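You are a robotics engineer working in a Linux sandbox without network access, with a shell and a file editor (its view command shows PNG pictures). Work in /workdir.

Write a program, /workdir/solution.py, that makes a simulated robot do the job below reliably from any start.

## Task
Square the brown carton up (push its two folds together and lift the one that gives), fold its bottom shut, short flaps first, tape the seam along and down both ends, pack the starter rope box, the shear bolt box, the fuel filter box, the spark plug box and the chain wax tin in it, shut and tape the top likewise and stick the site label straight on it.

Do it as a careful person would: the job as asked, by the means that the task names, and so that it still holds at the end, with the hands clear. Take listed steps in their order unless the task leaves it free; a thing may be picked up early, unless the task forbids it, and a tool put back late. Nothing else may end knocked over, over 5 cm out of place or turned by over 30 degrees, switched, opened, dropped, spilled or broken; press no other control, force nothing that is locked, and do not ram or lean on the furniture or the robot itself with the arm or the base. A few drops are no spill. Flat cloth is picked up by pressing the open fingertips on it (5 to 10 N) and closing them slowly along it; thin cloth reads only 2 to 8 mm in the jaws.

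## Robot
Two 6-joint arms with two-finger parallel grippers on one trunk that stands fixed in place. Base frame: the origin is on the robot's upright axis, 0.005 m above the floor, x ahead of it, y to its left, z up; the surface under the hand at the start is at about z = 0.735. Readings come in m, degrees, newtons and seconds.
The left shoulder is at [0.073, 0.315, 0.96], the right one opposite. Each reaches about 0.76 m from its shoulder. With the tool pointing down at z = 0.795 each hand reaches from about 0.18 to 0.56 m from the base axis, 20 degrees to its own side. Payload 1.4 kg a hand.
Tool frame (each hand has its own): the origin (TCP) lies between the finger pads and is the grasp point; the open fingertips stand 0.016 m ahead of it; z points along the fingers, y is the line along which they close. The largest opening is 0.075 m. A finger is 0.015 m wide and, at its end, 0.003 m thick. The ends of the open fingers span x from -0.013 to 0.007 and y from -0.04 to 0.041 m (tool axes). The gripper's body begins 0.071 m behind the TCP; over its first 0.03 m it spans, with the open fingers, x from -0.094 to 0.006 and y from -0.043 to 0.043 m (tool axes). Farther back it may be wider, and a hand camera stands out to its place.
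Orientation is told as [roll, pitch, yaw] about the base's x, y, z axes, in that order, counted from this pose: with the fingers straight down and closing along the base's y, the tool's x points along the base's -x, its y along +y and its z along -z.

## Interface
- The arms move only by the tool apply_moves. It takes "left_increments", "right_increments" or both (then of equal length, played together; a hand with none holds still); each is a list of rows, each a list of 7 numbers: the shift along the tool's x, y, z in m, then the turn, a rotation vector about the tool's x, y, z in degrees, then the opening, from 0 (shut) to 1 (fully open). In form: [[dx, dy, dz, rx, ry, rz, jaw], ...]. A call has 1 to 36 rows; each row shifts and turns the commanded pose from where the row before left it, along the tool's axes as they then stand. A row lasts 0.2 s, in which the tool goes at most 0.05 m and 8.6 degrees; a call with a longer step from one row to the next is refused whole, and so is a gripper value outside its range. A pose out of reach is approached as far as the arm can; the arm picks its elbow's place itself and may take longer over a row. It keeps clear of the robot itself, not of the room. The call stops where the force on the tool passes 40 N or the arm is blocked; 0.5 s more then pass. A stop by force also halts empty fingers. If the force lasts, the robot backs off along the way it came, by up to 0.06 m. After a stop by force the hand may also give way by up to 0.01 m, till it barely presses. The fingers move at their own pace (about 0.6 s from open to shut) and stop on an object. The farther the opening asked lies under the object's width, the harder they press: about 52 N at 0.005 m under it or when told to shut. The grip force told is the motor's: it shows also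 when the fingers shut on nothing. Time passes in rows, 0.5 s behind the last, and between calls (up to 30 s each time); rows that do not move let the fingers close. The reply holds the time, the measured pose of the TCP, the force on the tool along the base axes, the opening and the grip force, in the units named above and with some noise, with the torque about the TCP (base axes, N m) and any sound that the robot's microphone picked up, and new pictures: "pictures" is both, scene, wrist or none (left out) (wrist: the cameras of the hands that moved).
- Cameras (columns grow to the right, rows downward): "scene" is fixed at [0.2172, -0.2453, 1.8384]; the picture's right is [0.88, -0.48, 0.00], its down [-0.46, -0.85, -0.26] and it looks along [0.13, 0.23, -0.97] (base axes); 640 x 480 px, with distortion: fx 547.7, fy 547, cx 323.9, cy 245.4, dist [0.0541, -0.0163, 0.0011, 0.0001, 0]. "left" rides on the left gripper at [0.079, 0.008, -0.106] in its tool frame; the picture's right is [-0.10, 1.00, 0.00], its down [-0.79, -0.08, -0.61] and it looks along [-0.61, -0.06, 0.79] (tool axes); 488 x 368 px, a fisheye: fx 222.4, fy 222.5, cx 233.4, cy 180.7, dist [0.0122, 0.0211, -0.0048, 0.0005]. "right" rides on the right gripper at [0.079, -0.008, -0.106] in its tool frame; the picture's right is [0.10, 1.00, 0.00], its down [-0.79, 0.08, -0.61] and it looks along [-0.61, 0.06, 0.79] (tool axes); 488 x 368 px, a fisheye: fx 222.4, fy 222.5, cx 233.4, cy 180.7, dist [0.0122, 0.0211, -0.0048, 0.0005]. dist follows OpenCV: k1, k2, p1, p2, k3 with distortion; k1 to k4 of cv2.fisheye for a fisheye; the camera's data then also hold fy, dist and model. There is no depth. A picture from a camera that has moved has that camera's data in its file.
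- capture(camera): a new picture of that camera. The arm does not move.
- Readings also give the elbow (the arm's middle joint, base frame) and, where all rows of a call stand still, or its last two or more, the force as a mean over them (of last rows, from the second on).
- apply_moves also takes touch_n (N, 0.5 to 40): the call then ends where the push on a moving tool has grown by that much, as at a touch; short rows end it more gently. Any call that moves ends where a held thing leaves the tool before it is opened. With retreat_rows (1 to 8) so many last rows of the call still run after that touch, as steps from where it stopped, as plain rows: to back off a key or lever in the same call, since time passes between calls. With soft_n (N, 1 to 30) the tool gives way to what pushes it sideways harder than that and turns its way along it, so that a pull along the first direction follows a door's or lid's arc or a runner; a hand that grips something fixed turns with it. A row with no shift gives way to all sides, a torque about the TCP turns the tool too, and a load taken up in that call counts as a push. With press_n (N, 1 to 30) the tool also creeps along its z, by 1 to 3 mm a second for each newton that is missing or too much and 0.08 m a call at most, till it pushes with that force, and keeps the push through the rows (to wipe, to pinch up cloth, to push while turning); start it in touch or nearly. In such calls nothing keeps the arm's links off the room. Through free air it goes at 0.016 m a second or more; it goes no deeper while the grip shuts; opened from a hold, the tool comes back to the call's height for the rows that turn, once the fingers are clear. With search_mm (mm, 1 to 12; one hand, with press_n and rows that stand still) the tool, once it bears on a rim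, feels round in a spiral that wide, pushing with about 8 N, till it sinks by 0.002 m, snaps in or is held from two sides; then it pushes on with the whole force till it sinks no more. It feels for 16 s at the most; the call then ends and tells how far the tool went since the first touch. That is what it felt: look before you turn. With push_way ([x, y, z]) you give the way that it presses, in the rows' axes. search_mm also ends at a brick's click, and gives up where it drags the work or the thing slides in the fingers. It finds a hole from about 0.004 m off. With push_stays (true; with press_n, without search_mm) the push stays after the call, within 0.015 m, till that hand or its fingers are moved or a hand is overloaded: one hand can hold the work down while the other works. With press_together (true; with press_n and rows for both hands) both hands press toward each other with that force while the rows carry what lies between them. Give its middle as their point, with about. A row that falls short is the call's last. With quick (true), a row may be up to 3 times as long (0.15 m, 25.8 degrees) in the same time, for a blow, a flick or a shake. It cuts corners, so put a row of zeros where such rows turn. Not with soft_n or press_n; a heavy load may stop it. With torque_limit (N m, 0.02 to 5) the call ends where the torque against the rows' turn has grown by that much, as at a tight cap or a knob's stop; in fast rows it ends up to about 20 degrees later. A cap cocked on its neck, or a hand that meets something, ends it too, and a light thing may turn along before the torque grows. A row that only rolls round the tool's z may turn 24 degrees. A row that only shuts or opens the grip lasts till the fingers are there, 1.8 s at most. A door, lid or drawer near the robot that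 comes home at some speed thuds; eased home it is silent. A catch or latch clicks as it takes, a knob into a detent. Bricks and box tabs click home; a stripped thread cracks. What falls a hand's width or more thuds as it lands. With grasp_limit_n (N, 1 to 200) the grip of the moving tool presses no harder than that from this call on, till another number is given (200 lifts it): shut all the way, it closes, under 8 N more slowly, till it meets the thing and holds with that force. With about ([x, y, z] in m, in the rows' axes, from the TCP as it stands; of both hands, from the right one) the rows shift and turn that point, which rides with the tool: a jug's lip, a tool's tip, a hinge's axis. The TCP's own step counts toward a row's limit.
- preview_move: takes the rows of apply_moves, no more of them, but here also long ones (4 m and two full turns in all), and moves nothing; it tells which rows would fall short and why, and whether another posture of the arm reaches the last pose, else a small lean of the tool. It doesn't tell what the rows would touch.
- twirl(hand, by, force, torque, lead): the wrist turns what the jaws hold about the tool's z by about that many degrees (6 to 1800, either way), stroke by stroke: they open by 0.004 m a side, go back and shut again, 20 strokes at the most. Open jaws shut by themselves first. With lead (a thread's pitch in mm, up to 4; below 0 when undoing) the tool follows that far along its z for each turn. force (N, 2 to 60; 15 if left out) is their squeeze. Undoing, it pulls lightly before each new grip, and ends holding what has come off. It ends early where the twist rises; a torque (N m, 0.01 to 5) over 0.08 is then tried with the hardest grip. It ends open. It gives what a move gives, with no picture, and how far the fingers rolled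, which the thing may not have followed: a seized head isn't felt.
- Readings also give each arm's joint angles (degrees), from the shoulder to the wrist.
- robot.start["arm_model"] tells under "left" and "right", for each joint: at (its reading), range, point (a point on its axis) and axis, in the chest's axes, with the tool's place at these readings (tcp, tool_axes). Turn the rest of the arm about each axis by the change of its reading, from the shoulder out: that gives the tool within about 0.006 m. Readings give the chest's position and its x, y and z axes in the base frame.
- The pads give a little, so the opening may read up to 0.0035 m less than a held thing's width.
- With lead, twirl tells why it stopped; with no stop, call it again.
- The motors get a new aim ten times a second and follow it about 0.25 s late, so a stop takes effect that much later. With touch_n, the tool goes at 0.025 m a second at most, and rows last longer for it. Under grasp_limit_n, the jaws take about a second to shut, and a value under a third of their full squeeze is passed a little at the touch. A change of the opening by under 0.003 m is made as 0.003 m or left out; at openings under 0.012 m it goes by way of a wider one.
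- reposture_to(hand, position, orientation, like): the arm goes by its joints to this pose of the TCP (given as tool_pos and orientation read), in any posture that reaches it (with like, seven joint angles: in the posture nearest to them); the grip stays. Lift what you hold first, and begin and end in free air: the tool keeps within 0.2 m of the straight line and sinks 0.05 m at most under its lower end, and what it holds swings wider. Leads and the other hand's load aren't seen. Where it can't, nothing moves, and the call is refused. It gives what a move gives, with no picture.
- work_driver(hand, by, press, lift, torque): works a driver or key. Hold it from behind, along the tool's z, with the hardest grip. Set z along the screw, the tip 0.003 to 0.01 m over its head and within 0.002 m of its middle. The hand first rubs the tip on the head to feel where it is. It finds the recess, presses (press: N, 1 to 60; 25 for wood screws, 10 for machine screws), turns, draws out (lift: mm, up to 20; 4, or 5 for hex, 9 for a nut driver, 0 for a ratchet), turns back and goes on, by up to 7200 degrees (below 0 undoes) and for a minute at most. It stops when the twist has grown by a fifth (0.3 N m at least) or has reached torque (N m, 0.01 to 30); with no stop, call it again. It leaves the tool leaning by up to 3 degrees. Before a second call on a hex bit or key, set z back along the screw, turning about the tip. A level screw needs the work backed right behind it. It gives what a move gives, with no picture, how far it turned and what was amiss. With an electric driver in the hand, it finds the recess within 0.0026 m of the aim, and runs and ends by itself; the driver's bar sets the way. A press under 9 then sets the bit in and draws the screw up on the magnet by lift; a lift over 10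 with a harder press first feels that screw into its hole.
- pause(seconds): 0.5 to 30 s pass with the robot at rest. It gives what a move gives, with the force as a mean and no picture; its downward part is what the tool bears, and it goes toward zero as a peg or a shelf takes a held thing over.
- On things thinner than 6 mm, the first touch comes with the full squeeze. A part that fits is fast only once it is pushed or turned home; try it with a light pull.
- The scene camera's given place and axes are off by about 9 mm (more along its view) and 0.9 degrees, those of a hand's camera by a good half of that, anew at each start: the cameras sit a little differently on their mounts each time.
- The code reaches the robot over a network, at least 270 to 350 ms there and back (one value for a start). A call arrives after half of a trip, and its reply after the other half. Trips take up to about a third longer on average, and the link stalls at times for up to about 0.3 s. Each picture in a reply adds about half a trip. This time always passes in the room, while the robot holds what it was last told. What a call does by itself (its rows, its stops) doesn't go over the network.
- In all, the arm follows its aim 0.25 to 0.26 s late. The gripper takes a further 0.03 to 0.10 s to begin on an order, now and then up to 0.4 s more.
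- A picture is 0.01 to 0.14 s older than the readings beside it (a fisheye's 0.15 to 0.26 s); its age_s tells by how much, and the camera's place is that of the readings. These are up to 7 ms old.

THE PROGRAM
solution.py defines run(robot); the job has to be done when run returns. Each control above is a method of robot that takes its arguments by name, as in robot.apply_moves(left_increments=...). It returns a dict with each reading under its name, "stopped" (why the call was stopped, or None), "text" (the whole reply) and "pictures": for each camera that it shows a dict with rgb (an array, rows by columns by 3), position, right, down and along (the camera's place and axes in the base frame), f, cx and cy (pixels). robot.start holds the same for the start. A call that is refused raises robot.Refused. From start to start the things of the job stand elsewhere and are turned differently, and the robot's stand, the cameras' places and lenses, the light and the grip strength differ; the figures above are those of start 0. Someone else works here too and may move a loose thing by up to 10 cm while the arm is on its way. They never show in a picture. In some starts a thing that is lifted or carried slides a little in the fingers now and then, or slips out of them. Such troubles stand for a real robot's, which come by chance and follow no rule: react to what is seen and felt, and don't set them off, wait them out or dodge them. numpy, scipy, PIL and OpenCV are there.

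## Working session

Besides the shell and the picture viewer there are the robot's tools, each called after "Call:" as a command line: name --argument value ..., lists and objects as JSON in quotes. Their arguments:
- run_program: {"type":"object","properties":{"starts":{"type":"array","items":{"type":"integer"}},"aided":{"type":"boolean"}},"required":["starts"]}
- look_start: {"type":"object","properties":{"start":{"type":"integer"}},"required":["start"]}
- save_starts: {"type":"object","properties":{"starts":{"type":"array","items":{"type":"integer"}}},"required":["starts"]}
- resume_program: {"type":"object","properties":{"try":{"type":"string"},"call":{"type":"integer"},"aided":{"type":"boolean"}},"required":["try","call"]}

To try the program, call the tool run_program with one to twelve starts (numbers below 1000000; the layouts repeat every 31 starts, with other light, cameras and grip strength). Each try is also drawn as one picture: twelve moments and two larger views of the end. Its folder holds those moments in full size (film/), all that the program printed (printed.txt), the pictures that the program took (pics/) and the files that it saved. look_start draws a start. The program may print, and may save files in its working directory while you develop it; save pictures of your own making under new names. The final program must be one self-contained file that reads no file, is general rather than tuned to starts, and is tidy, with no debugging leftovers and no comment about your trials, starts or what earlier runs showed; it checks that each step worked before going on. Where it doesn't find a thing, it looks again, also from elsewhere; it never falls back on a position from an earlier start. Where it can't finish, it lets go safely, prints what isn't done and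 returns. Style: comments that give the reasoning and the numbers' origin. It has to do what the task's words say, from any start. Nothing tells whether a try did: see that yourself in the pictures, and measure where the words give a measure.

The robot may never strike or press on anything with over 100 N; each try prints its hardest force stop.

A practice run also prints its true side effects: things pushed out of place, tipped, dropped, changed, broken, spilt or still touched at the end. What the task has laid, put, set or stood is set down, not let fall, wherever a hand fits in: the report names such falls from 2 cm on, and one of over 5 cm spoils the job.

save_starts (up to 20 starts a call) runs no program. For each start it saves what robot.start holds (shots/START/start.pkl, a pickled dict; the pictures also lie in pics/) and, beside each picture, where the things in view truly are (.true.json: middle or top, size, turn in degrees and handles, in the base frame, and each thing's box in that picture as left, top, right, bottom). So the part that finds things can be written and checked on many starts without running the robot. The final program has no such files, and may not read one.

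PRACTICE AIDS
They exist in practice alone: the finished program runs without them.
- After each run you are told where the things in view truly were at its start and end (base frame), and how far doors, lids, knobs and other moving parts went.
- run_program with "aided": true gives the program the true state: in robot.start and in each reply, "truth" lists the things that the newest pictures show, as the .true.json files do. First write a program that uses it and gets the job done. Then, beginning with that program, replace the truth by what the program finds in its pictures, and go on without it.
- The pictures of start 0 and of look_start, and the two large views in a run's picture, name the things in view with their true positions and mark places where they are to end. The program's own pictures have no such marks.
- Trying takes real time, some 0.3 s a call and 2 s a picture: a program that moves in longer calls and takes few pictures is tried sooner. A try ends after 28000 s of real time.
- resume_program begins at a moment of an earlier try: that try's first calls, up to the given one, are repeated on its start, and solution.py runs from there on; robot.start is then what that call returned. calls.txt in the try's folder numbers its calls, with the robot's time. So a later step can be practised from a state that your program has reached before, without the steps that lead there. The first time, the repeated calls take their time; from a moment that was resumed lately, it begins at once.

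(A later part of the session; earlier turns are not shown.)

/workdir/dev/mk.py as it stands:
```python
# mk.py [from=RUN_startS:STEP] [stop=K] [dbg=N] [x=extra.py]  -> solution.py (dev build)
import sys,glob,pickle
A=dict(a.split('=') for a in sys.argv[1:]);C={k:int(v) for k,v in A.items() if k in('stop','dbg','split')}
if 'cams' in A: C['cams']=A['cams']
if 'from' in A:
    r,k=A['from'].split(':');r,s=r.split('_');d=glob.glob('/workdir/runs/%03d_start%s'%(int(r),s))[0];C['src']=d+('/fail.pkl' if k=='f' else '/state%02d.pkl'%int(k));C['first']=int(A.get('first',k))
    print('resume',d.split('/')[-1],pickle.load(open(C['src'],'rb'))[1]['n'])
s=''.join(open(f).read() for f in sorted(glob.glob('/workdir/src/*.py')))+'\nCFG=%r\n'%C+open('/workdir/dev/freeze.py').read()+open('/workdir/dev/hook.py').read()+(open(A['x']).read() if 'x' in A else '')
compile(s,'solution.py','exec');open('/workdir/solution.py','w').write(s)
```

Call:
resume_program --try "162_start227" --call 61 --aided true

```text
start 227: the program ran to its end; ended at 294 s after 26 calls; force stops 0; side effects: none; picture: runs/167_start227/film.png
truly, at the start (base frame, m): brown carton middle [0.426, 0.021, 0.737], turned -101.0 degrees; starter rope box middle [0.487, 0.37, 0.747], turned -33.0 degrees; brown carton inside top [0.382, 0.029, 0.814], turned -101.0 degrees; shear bolt box middle [0.371, 0.429, 0.75], turned -177.0 degrees; fuel filter box middle [0.416, 0.199, 0.754], turned 159.0 degrees; spark plug box middle [0.403, 0.295, 0.748], turned 174.0 degrees; chain wax tin middle [0.207, -0.452, 0.753], turned 79.0 degrees; site label middle [0.569, 0.213, 0.811], turned -101.0 degrees; brown carton back bottom flap middle [0.311, -0.11, 0.746], turned to 0.0 degrees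 (shut 90.0, open 0.0); brown carton right bottom flap middle [0.308, -0.146, 0.74], turned to -0.0 degrees (shut 90.0, open 0.0); brown carton back wall middle [0.398, -0.127, 0.746], turned to 178.0 degrees (shut 90.0, open 0.0); brown carton front bottom flap middle [0.339, 0.037, 0.737], turned to 0.0 degrees (shut 90.0, open 0.0); brown carton right wall middle [0.392, -0.162, 0.74], turned to 2.0 degrees (shut 90.0, open 0.0); brown carton left bottom flap middle [0.349, 0.071, 0.744], turned to 0.0 degrees (shut 90.0, open 0.0); brown carton left wall middle [0.432, 0.055, 0.744], turned to 2.0 degrees (shut 90.0, open 0.0); brown carton back top flap middle [0.486, -0.143, 0.746], turned to 0.0 degrees (shut 90.0, open 0.0)
truly, at the end (base frame, m): brown carton middle [0.334, 0.052, 0.862], turned -90.0 degrees; starter rope box middle [0.487, 0.37, 0.747], turned -33.0 degrees; brown carton inside top [0.411, 0.052, 0.906], turned -90.0 degrees; shear bolt box middle [0.371, 0.429, 0.75], turned -177.0 degrees; fuel filter box middle [0.454, 0.499, 0.754], turned 172.0 degrees; spark plug box middle [0.403, 0.295, 0.748], turned 174.0 degrees; chain wax tin middle [0.207, -0.452, 0.753], turned 79.0 degrees; site label middle [0.569, 0.213, 0.811], turned -101.0 degrees; brown carton right bottom flap middle [0.407, -0.083, 0.947], turned to 0.9 degrees (shut 90.0, open 0.0); brown carton front bottom flap middle [0.335, 0.052, 0.951], turned to 0.8 degrees (shut 90.0, open 0.0); brown carton left bottom flap middle [0.408, 0.14, 0.947], turned to 0.0 degrees (shut 90.0, open 0.0); brown carton right wall middle [0.407, -0.084, 0.862], turned to 71.3 degrees (shut 90.0, open 0.0); brown carton left wall middle [0.408, 0.14, 0.862], turned to 71.3 degrees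 (shut 90.0, open 0.0); brown carton back bottom flap middle [0.479, 0.004, 0.951], turned to 1.2 degrees (shut 90.0, open 0.0); brown carton back wall middle [0.48, 0.004, 0.862], turned to 108.7 degrees (shut 90.0, open 0.0); brown carton right top flap middle [0.407, -0.083, 0.777], turned to 0.7 degrees (shut 90.0, open 0.0)
truly, parts that move: brown carton back bottom flap turns from 90 (shut) to 0 (open) degrees: 0 at the start, -12.9 to 1.2 on the way, 1.2 at the end; brown carton right bottom flap turns from 90 (shut) to 0 (open) degrees: -0 at the start, -0 to 0.9 on the way, 0.9 at the end; brown carton back wall turns from 90 (shut) to 0 (open) degrees: 178 at the start, 45 to 178 on the way, 108.7 at the end; brown carton front bottom flap turns from 90 (shut) to 0 (open) degrees: 0 at the start, 0 to 1.3 on the way, 0.8 at the end; brown carton right wall turns from 90 (shut) to 0 (open) degrees: 2 at the start, 2 to 135 on the way, 71.3 at the end; brown carton left bottom flap turns from 90 (shut) to 0 (open) degrees: 0 at the start, 0 to 0 on the way, 0 at the end; brown carton left wall turns from 90 (shut) to 0 (open) degrees: 2 at the start, 2 to 135 on the way, 71.3 at the end; brown carton back top flap turns from 90 (shut) to 0 (open) degrees: 0 at the start, 0 to 0.3 on the way, 0.2 at the end
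left 0.0 0
right 0.0059 0
Once more, since the carton did not tip over.
Once more, since there is no room to tip the carton.
```

```bash
cd /workdir && cut -c1-190 runs/167_start227/log.txt; sed -n '/^def room/,$p' src/g_bench.py
```

```text
== 2 stand #54 t=0 cpu=0
  became 0.1797 0.9097
  fit #62 carton  [ 0.314 -0.074] [-87  80   0   1   1  -1] m0.91 1166 d[0 0 0] lw=80 brown=[0.323, -0.064] -86
  FAILED #62 the carton did not tip over
  fit #66 carton  [ 0.315 -0.076] [-86  79   0   1   0  -1] m0.83 940 d[ 1 -2  1] lw=80 brown=[0.323, -0.064] -86
  fit #68 carton  [0.431 0.013] [-91  72   0   1   1  -1] m0.78 1007 d[-9 13  5] lw=73 brown=[0.438, 0.034] -91
  FAILED #68 there is no room to tip the carton
  tip [0.4   0.025] -90 ['left'] 0.015
  fit #73 carton  [0.43  0.013] [-91  71   0   1   1  -1] m0.90 1326 d[-1  0  0] lw=73 brown=[0.438, 0.034] -91
  > astride #74 t=273 |l e[ 0 -1  0] 0d F[-2  0  1] g53 |r e[-4  0 -1] 1d F[3 0 1] g74 lw=73 brown=[0.438, 0.034] -91
  > pinched #76 t=278 |l e[ 3 -4  4] 1d F[0 1 1] g15 |r e[-4  0 -1] 1d F[3 1 0] g74 bbf=-5 lw=70 brown=[0.441, 0.036] -92
  became 0.8323 0.3951
  fit #80 carton  [0.402 0.031] [-91  70   0   1  -3  -2] m0.84 1385 d[0 0 0] lw=71 brown=[0.334, 0.052] -90
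== END #80 t=293
def room(arm, path, blocks, load=None):
    """The least clearance along a path of aims; a degree from a joint's stop counts as 1.5 mm.
    Only the fingers and what they hold may touch the table."""
    q, margin = arm.joints_for(np.array([aim.pose for aim in path]))
    if margin.min() < 0:
        return -1.0
    frames = arm.links(q)
    gap = max(arm.gap if aim.gap is None else aim.gap for aim in path)
    spare = min(0.0015 * margin.min(), (body_balls(frames) @ [0, 0, 1, -1]).min() + 0.005,
                distance_to(blocks, arm_balls(frames, gap, load or arm.load)).min())
    # For a push the hand is sent farther than it gets, and the robot refuses that near its chest.
    sent = [at + GIVE * arm.torques(links, apply(aim.pose, aim.at), aim.force)
            for at, links, aim in zip(q, frames, path) if spare > 0 and norm(aim.force) > 6]
    return min(spare, distance_to(CHEST, body_balls(arm.links(sent))).min()) if sent else spare


def rate(options, room_for):
    """Of (cost, option) pairs, the one with the most room beyond its cost."""
    chosen = Choice(-1.0, -1.0, None)
    for cost, option in sorted(options, key=lambda pair: pair[0]):
        if AMPLE - cost <= chosen.score:
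            break
        spare = min(room_for(option), AMPLE)
        if spare > 0 and spare - cost > chosen.score:
            chosen = Choice(spare - cost, spare, option)
    return chosen


def needed(option, what):
    if option is None:
        raise Failed(f"there is no room to {what}")
    return option


def choose(options, room_for, what):
    return needed(rate(options, room_for).option, what)


def best_path(arm, options, blocks, load=None):
    return rate(options, lambda path: room(arm, path, blocks, load)).option


def best_room(arm, options, blocks, load=None):
    return rate(options, lambda path: room(arm, path, blocks, load)).room


def choose_path(arm, options, blocks, what):
    return needed(best_path(arm, options, blocks), what)


def swept_by(arm, path, load=None):
    return [each for aim in path for each in
            arm_blocks(arm.links(arm.joints_for(aim.pose)[0]), aim.gap or 0, load or arm.load)]


def carried(change, path):
    """A path that has gone along with a thing's change of pose."""
    return [aim._replace(pose=change @ aim.pose, force=change[:3, :3] @ aim.force) for aim in path]


class Bench(Rig):
    """The robot at its table, with all that lies on it."""

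    def __init__(self, robot):
        super().__init__(robot)
        self.table = None
        self.leaflet = Thing("leaflet", "white", LEAFLET_SHEET, LEAFLET_BOXES, range(-30, 31, 10))
        self.carton = Carton()
        self.gun = Gun()
        self.label = Thing("label", "white", LABEL_SHEET, FEEDER_BOXES, range(-60, 61, 10),
                           FEEDER_HEIGHT)
        self.label_place = None  # on the carton's top, once it is laid
        self.goods = [Good(name, *looks) for name, looks in GOODS.items()]
        self.things = [self.leaflet, self.carton, self.gun, self.label, *self.goods]
        self.loose = [*self.goods, self.gun]
        for thing in self.things:  # the leaflet stands behind them all
            thing.neighbours = [other for other in self.things[1:] if other is not thing]
        self.dice = np.random.default_rng(0)

    def obstacles(self, *but):
        return CHEST + [each for thing in self.things if thing not in but for each in thing.blocks()]

    def fixtures(self):
        """What has to stay where it is."""
        return self.obstacles(self.carton, *self.loose)

    def other(self, arm):
        return self.arms[arm is self.left]

    def other_arm(self, arm, aim=None):
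        """The other arm, where it is or at an aim, with the distance that the robot keeps from it."""
        return [(at, half + 0.015) for at, half in swept_by(self.other(arm), [aim or self.other(arm).aim])]

    def on_table(self, points):
        """How far points are inside the table's rim."""
        inside = np.asarray(points)[..., :2] - self.table[:2, 3]
        return (TABLE_HALF - np.abs(inside @ self.table[:2, :2])).min(-1)

    def route(self, arm, goal, blocks, berth=0.03):
        """Joint angles that lead to an aim round the blocks: the shortest way through poses
        scattered above the straight one, of which only as many legs are checked as need be."""
        gap = max(arm.gap, goal.gap or 0)
        ends = np.array([arm.aim.pose, goal.pose])
        q = arm.joints_for(ends)[0]
        near = q[0] + (q[1] - q[0]) * self.dice.uniform(-0.1, 1.1, (300, 1)) + self.dice.normal(0, 12, (300, 6))
        near[:, 1:3] -= self.dice.uniform(0, 30, (300, 2))  # shoulder and elbow raise the hand
        near = np.vstack([near, *(q - lift * np.eye(6)[1] for lift in (10, 20, 30))])
        nodes, margin = arm.joints_for(np.vstack([*(shift(z=z) @ ends for z in (0.04, 0.08, 0.14, 0.2)),
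                                                  arm.links(near)[:, -1]]))
        nodes = np.vstack([q, nodes[margin > 6]])

        def free_space(joints):
            table = block(-2, 2, -2, 2, -1, 0)
            return distance_to([*blocks, table], arm_balls(arm.links(joints), gap, arm.load))

        # A swing gives things a wide berth, except near its ends where they are closer.
        spare = free_space(q)

        def clear(joints):
            least = np.minimum(spare - 0.003 + berth / 60 * norm(joints[:, None] - q), berth).min(1)
            return free_space(joints) >= least

        nodes = nodes[clear(nodes)]
        cost, checked = norm((nodes[:, None] - nodes) * SWEEP) + 10, set()
        while len(checked) < 300:
            before, chain = dijkstra(cost, indices=0, return_predecessors=True)[1], [1]
            while chain[0] > 0:
                chain.insert(0, before[chain[0]])
            if chain[0] < 0:
                break
            legs = [leg for leg in zip(chain, chain[1:]) if leg not in checked]
            if not legs:
                return nodes[chain[1:]]
            a, b = legs[0]
            checked.add((a, b))
            if not clear(np.linspace(nodes[a], nodes[b], int(cost[a, b] / 4))).all():
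                cost[a, b] = cost[b, a] = np.inf
        if berth > 0.01:
            return self.route(arm, goal, blocks, berth / 2)
        raise Failed(f"the {arm.name} arm finds no free way")

    def travel(self, goals):
        """Take arms through free air to their aims: together if they stay apart, else in turn."""
        for arm, goal in goals.items():
            if goal.gap is not None:
                if arm.load.thing:
                    raise Failed(f"the {arm.name} hand is not free")
                arm.aim = arm.aim._replace(gap=goal.gap)
        if len(goals) == 2:
            ways = eased({arm: self.route(arm, goals[arm], self.obstacles()) for arm in goals})
            left, right = (arm.links(ways[arm]) for arm in self.arms)
            if all(distance_to(arm_blocks(a, OPENING, self.left.load),
                               arm_balls(b, OPENING, self.right.load)) > 0.04
                   for a, b in zip(left, right)):
                self.swing(ways)
                return
        for arm in sorted(goals, key=lambda arm: -room(arm, [goals[arm]], self.other_arm(arm))):
            self.swing(eased({arm: self.route(arm, goals[arm], self.obstacles() + self.other_arm(arm))}))

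    def withdraw(self):
        """Take hands that touch something back into free air; off a flap they draw back lengthwise."""
        for arm in self.arms:
            ways = [((back + up + 2 * out) / 100,
                     [Aim(shift(0, out * arm.side, up) @ arm.pose @ shift(z=-back) @ turn(Y, -pitch))])
                    for back, up, pitch in ((0, 0, 0), (0, 0.06, 0), (0.06, 0, 0), (0.05, 0.04, 0),
                                            (0.05, 0.1, 10), (0.05, 0.15, 20)) for out in (0, 0.05)]
            on_flap = not arm.load.blocks and arm.gap > arm.aim.gap + 0.0015
            path = (best_path(arm, ways[4 * on_flap:], self.obstacles() + self.other_arm(arm))
                    or best_path(arm, ways[2 + 2 * on_flap:], CHEST) or ways[0][1])
            with contextlib.suppress(Failed):  # then it stays as far as it has got
                if on_flap:
                    self.move({arm: [Aim(arm.pose, max(arm.gap, 0.03))]}, rest=2)
                self.move({arm: path}, speed=0.06)

    def free_arms(self):
        return [arm for arm in self.arms if not arm.load.blocks]

    def viewpoint(self, arm, point, distance, blocks, aside=0.0):
        """A pose from which a hand's camera, on its own side of a point, looks down at it."""
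        way = np.degrees(np.arctan2(*(point - arm.shoulder[:3, 3])[1::-1])) - arm.side * (15 + aside)
        options = []
        for yaw, pitch, further in itertools.product(range(-40, 41, 20), (-10, 5, 20, 35, 50),
                                                     (1, 0.8, 1.2, 1.5)):
            # The middle of what the fingers leave of the picture is 20 degrees off their line.
            pose = (hand(point, way + yaw, pitch) @ turn(Y, -20) @ shift(z=-distance * further)
                    @ turn(Y, 20) @ shift(*FINGERTIP - arm.mount[:3, 3]))
            options.append(((abs(yaw) + abs(pitch - 25)) / 4000 + abs(further - 1) / 50, Aim(pose)))
        return rate(options, lambda aim: room(arm, [aim], blocks) - 0.015).option

    def views_of(self, point, arms, distance=0.36, aside=0.0):
        goals = {}
        for arm in arms:
            # An arm that stays, or whose pose is chosen already, is in the way of this one.
            beside = self.other_arm(arm, *goals.values()) if goals or len(arms) == 1 else []
            goals[arm] = self.viewpoint(arm, point, distance, self.obstacles() + beside, aside) or arm.aim
        self.travel(goals)
        return self.look(arms)

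    def approach(self, paths, watched=False):
        """Bring hands to the start of their paths. An idle arm that is in the way or is to watch
        goes first, if it can to where it sees the carton."""
        for arm, path in paths.items():
            idle, swept = self.other(arm), swept_by(arm, path)
            if idle not in paths and (watched or clearance(idle, [idle.aim], swept) < 0.05):
                blocks = self.obstacles() + self.other_arm(idle) + [(at, half + 0.05) for at, half in swept]
                aims = (self.viewpoint(idle, point, 0.36, blocks, 15)
                        for point in np.linspace(self.carton.body[:3, 3], [0.5, 0.45 * idle.side, 0], 4))
                self.travel({idle: next(filter(None, aims), idle.aim)})
        self.travel({arm: path[0] for arm, path in paths.items()})

    def free_for(self, thing):
        """The cells of the ground plan on which to look for a thing: the gun and the leaflet have
        the colours of several others."""
        cells = np.dstack([GROUND, np.zeros(GROUND.shape) + 0.01])[:, :, None]
        alike = [each for other in (self.gun, self.leaflet) if other is not thing
                 for each in other.blocks()]
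        borne = distance_to(self.label.blocks(), cells) < 0.02 if thing.floor else self.on_table(GROUND) > -0.03
        return borne & (distance_to(alike, cells) > 0)

    def seen_in(self, thing, views):
        """Whether the views show a thing, where it was or elsewhere; its pose is then set."""
        return (thing.pose is not None and thing.refit(views)
                or thing.accept(thing.best_fit(views, self.free_for(thing))))

    def find(self, thing, views=()):
        """Locate a thing in the views at hand; failing that, look at it, and then all round."""
        if views and self.seen_in(thing, views):
            return
        self.withdraw()
        arms = self.free_arms()
        if thing.pose is not None:
            middle = apply(thing.pose, thing.faces.mean((0, 1)))
            nearest = min(arms, key=lambda arm: norm(arm.shoulder[:3, 3] - middle))
            for distance, aside in ((0.38, 0), (0.45, -25)):
                views = self.views_of(middle, arms if thing is self.carton else [nearest], distance, aside)
                if self.seen_in(thing, views):
                    return
        views = []
        for arm in arms:
            for x, y in ((0.45, 0.05), (0.6, 0.3), (0.55, 0.55), (0.35, 0.45)):
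                views += self.views_of(np.array([x, y * arm.side, 0]), [arm], 0.4, -15)
        if not self.seen_in(thing, views):
            raise Failed(f"the {thing.name} is nowhere to be seen")

    def reach_for(self, thing, plan):
        """Bring hands to the start of the paths that plan() gives, and return these paths as they
        have to run for where the thing is seen from there: it may have been moved meanwhile."""
        for _ in range(4):
            paths, before = plan(), thing.pose
            self.approach(paths, thing is self.carton)
            views = self.look(self.arms if thing is self.carton else list(paths))
            in_sight = thing.refit(views)
            if not in_sight:
                self.find(thing, views)
            if about_the_same(before, thing.pose):
                paths = {arm: carried(thing.pose @ inv(before), path) for arm, path in paths.items()}
                if not in_sight:
                    self.approach(paths)
                return paths
            if norm(change_of(before, thing.pose)[:3]) > 0.03:
                break
        raise Failed(f"the {thing.name} is not where the hands expect it")

    def reach_for_carton(self, options, what, arms=None):
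        """The same at the carton, for each hand by the best of its options(arm)."""
        return self.reach_for(self.carton, lambda: {
            arm: choose_path(arm, options(arm), self.obstacles(self.carton), what) for arm in arms or self.arms})

    def recognise(self, *states):
        """Look at the carton afresh, and tell which of some likenesses it has: the first, if in doubt."""
        carton = self.carton
        carton.become(states[0])
        views = self.views_of(carton.body[:3, 3], self.free_arms())
        fits = [state.best_fit(views, self.free_for(carton)) for state in states]
        best = np.argmax([found.match - 0.02 * k for k, found in enumerate(fits)])
        LOG('  became', *[found.match for found in fits])
        carton.become(states[best])
        if fits[best].match > 0.45:
            carton.take(fits[best].values)
        self.find(carton, views)
        return best

    def survey(self):
        """Look all round, calibrate arms and cameras, and find the table and all that is on it."""
        views = []
        for q in SURVEY:
            self.swing(eased({arm: [q] for arm in self.arms}), gap=0)
            views += self.look()
        points = calibrate(views, self.arms)
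        for arm in self.arms:
            arm.grey = balance([view for view in views if view.arm is arm])
        _, x, y, yaw = likely_places(from_above(views, "table", 0), TABLE_TOP, range(-24, 25, 3))[0]
        top = fit(views, lambda v: {"table": apply(nudge(v), TABLE_TOP)}, [x, y, 0, 0, 0, yaw],
                  [0.05, 0.05, 0.01, 1, 1, 3], FROM_AFAR)
        if top.match < 0.4:
            raise Failed("the table's rim is not to be seen")
        self.table = placed(*top.values[:2], 0, top.values[5])
        for arm in self.arms:
            arm.shoulder = self.table @ inv(nudge(top.values)) @ arm.shoulder
            arm.aim = arm.aim._replace(pose=arm.pose)
        for view in views:
            view.place()
        # Nothing on the table but the leaflet is higher than the feeder.
        high = points[(self.on_table(points) > 0) & (np.abs(points[:, 2] - 0.18) < 0.09)]
        self.leaflet.pose = placed(*np.median(high, axis=0)[:2], 0, yaw) @ shift(-0.09, -0.02)
        for _ in range(3):
            self.leaflet.take(self.leaflet.fit_at(views, *self.leaflet.pose[:2, 3],
                                                  yaw_of(self.leaflet.pose)).values)
        for thing in [thing for thing in self.things[1:] if not self.seen_in(thing, views)]:
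            self.find(thing)
        for thing in self.loose:
            thing.arm = self.left if (inv(self.table) @ thing.pose)[1, 3] > 0 else self.right
        self.gun.arm = self.right
```

```bash
cd /workdir && python3 dev/mk.py from=167_227:3 stop=8 dbg=0; tail -2 runs/167_start227/calls.txt
```

```text
resume 167_start227 80
86 292.3 s apply_moves
87 293.3 s apply_moves
```

Call:
resume_program --try "167_start227" --call 87 --aided true

```text
start 227: the program ran to its end; ended at 627 s after 93 calls; force stops 0; side effects: none; picture: runs/168_start227/film.png
truly, at the start (base frame, m): brown carton middle [0.426, 0.021, 0.737], turned -101.0 degrees; starter rope box middle [0.487, 0.37, 0.747], turned -33.0 degrees; brown carton inside top [0.382, 0.029, 0.814], turned -101.0 degrees; shear bolt box middle [0.371, 0.429, 0.75], turned -177.0 degrees; fuel filter box middle [0.416, 0.199, 0.754], turned 159.0 degrees; spark plug box middle [0.403, 0.295, 0.748], turned 174.0 degrees; chain wax tin middle [0.207, -0.452, 0.753], turned 79.0 degrees; site label middle [0.569, 0.213, 0.811], turned -101.0 degrees; brown carton back bottom flap middle [0.311, -0.11, 0.746], turned to 0.0 degrees (shut 90.0, open 0.0); brown carton right bottom flap middle [0.308, -0.146, 0.74], turned to -0.0 degrees (shut 90.0, open 0.0); brown carton back wall middle [0.398, -0.127, 0.746], turned to 178.0 degrees (shut 90.0, open 0.0); brown carton front bottom flap middle [0.339, 0.037, 0.737], turned to 0.0 degrees (shut 90.0, open 0.0); brown carton right wall middle [0.392, -0.162, 0.74], turned to 2.0 degrees (shut 90.0, open 0.0); brown carton left bottom flap middle [0.349, 0.071, 0.744], turned to 0.0 degrees (shut 90.0, open 0.0); brown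 carton left wall middle [0.432, 0.055, 0.744], turned to 2.0 degrees (shut 90.0, open 0.0); brown carton back top flap middle [0.486, -0.143, 0.746], turned to 0.0 degrees (shut 90.0, open 0.0)
truly, at the end (base frame, m): brown carton middle [0.399, 0.047, 0.788], turned 5.0 degrees; starter rope box middle [0.487, 0.37, 0.747], turned -33.0 degrees; shear bolt box middle [0.371, 0.429, 0.75], turned -177.0 degrees; spark plug box middle [0.403, 0.295, 0.748], turned 174.0 degrees; chain wax tin middle [0.207, -0.452, 0.753], turned 79.0 degrees; site label middle [0.569, 0.213, 0.811], turned -101.0 degrees; brown carton front top flap middle [0.399, 0.046, 0.877], turned to 0.7 degrees (shut 90.0, open 0.0); brown carton left top flap middle [0.296, -0.04, 0.873], turned to 1.3 degrees (shut 90.0, open 0.0); brown carton back top flap middle [0.414, -0.105, 0.877], turned to 1.3 degrees (shut 90.0, open 0.0); brown carton left wall middle [0.295, -0.04, 0.788], turned to 89.4 degrees (shut 90.0, open 0.0); brown carton back wall middle [0.414, -0.106, 0.788], turned to 90.6 degrees (shut 90.0, open 0.0); brown carton right top flap middle [0.517, -0.02, 0.873], turned to 0.9 degrees (shut 90.0, open 0.0); brown carton left bottom flap middle [0.333, -0.036, 0.747], turned to 99.2 degrees (shut 90.0, open 0.0); brown carton right wall middle [0.518, -0.02, 0.788], turned to 89.4 degrees (shut 90.0, open 0.0); red tape gun middle [0.497, -0.361, 0.764], turned -44.0 degrees; label feeder middle [0.594, 0.208, 0.773], turned -101.0 degrees
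truly, parts that move: brown carton back bottom flap turns from 90 (shut) to 0 (open) degrees: 0 at the start, -12.9 to 90.8 on the way, 90.7 at the end; brown carton right bottom flap turns from 90 (shut) to 0 (open) degrees: -0 at the start, -0 to 163.6 on the way, 97 at the end; brown carton back wall turns from 90 (shut) to 0 (open) degrees: 178 at the start, 90.6 to 178 on the way, 90.6 at the end; brown carton front bottom flap turns from 90 (shut) to 0 (open) degrees: 0 at the start, -1.5 to 90.9 on the way, 90.8 at the end; brown carton right wall turns from 90 (shut) to 0 (open) degrees: 2 at the start, 2 to 89.4 on the way, 89.4 at the end; brown carton left bottom flap turns from 90 (shut) to 0 (open) degrees: 0 at the start, 0 to 161.5 on the way, 99.2 at the end; brown carton left wall turns from 90 (shut) to 0 (open) degrees: 2 at the start, 2 to 89.4 on the way, 89.4 at the end; brown carton back top flap turns from 90 (shut) to 0 (open) degrees: 0 at the start, 0 to 1.4 on the way, 1.3 at the end
```

```bash
cd /workdir && cat dev/final.py && python3 dev/final.py && wc -l solution.py && grep -n -i -E "LOG|DBG|truth|start [0-9]|trial|earlier|practice|pickle|open\(" solution.py | head; sed -n 1,40p solution.py
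```

```text
# final.py [out] -> the tidy program
import sys,glob,re,ast,collections
s=''.join(open(f).read() for f in sorted(glob.glob('/workdir/src/*.py')))
s=''.join(l for l in s.splitlines(True) if not re.match(r'\s*(LOG|DBG)\(',l))
t=ast.parse(s)
for w in ('LOG','DBG','STATE','TRUE','G\\.','INSIDE','CFG','open\\(','pickle'): 
    if re.search(r'\b'+w,s): print('left over',w)
names=collections.Counter(n.id if isinstance(n,ast.Name) else n.attr for n in ast.walk(t) if isinstance(n,(ast.Name,ast.Attribute)) and isinstance(n.ctx,ast.Load))
for n in ast.walk(t):
    if isinstance(n,(ast.FunctionDef,ast.ClassDef)) and not names[n.name] and n.name not in('run','__init__'): print('unused def',n.name)
    if isinstance(n,ast.Attribute) and isinstance(n.ctx,ast.Store) and not names[n.attr]: print('unused attr',n.attr)
    if isinstance(n,ast.Name) and isinstance(n.ctx,ast.Store) and not names[n.id] and n.id!='_': print('unused name',n.id)
    if isinstance(n,ast.alias) and not names[n.asname or n.name]: print('unused import',n.name)
    if isinstance(n,ast.FunctionDef):
        used={m.id for m in ast.walk(n) if isinstance(m,ast.Name) and isinstance(m.ctx,ast.Load)}
        for m in ast.walk(n):
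            if isinstance(m,ast.Name) and isinstance(m.ctx,ast.Store) and m.id not in used|{'_'}: print('unused local',n.name,m.id)
        for a in n.args.args:
            if a.arg not in used|{'self'}: print('unused arg',n.name,a.arg)
import builtins
defined={n.id for n in ast.walk(t) if isinstance(n,ast.Name) and isinstance(n.ctx,ast.Store)}|{n.name for n in ast.walk(t) if isinstance(n,(ast.FunctionDef,ast.ClassDef,ast.ExceptHandler))}|{n.arg for n in ast.walk(t) if isinstance(n,ast.arg)}|{n.asname or n.name for n in ast.walk(t) if isinstance(n,ast.alias)}|set(dir(builtins))
print('undefined',{n.id for n in ast.walk(t) if isinstance(n,ast.Name)}-defined)
print(len(s.splitlines()),'lines; long:',[i+1 for i,l in enumerate(s.splitlines()) if len(l)>120 or l!=l.rstrip()])
open(sys.argv[1] if len(sys.argv)>1 else '/workdir/solution.py','w').write(s)
unused arg facing tool
undefined set()
2863 lines; long: []
2863 solution.py
863:        found = cv2.morphologyEx(np.float32(found), cv2.MORPH_CLOSE, np.ones((5, 5)))
922:    mask = np.float32(cv2.morphologyEx(silhouette(view, faces), cv2.MORPH_CLOSE, np.ones((9, 9))))
1909:def break_open(bench, stop, poke):
1957:    if not flat or break_open(bench, *(path[2] for path in paths.values())):
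2482:    """The logarithms of the colours at some distances to the left of a line, where they all show."""
2484:    return np.log(sample(cv2.blur(view.rgb, (3, 3)), pixels) + 1.0)[:, sample(unhidden(view), pixels).all(0)]
"""Square up a carton, fold and tape its bottom, pack it, fold and tape its top, label it.

The hands' cameras first look all round. That calibrates them and the arms, and outline models of the
things are then fitted to the pictures. Each step picks, from a family of paths for the hands, the one
with the most clearance; if there is none, it moves the carton or puts loose things aside. It looks
again just before it touches anything, checks its result by sight, touch or sound, and if that check
fails is tried anew from what is then seen.

Lengths are in metres, angles in degrees, forces in newtons; a pose is a 4 x 4 matrix. Places are
told in the table frame: the base frame, raised so that the table's top is at z = 0.
"""
import contextlib
import copy
import itertools
from collections import namedtuple

import cv2
import numpy as np
from scipy.linalg import block_diag
from scipy.optimize import minimize
from scipy.sparse import coo_matrix
from scipy.sparse.csgraph import connected_components, dijkstra
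from scipy.spatial.transform import Rotation


class Failed(Exception):
    """A step did not do what it should."""


# ---------------------------------------------------------------- geometry

X, Y, Z = np.eye(3)
inv = np.linalg.inv


def cos(degrees):
    return np.cos(np.radians(degrees))


def sin(degrees):
```

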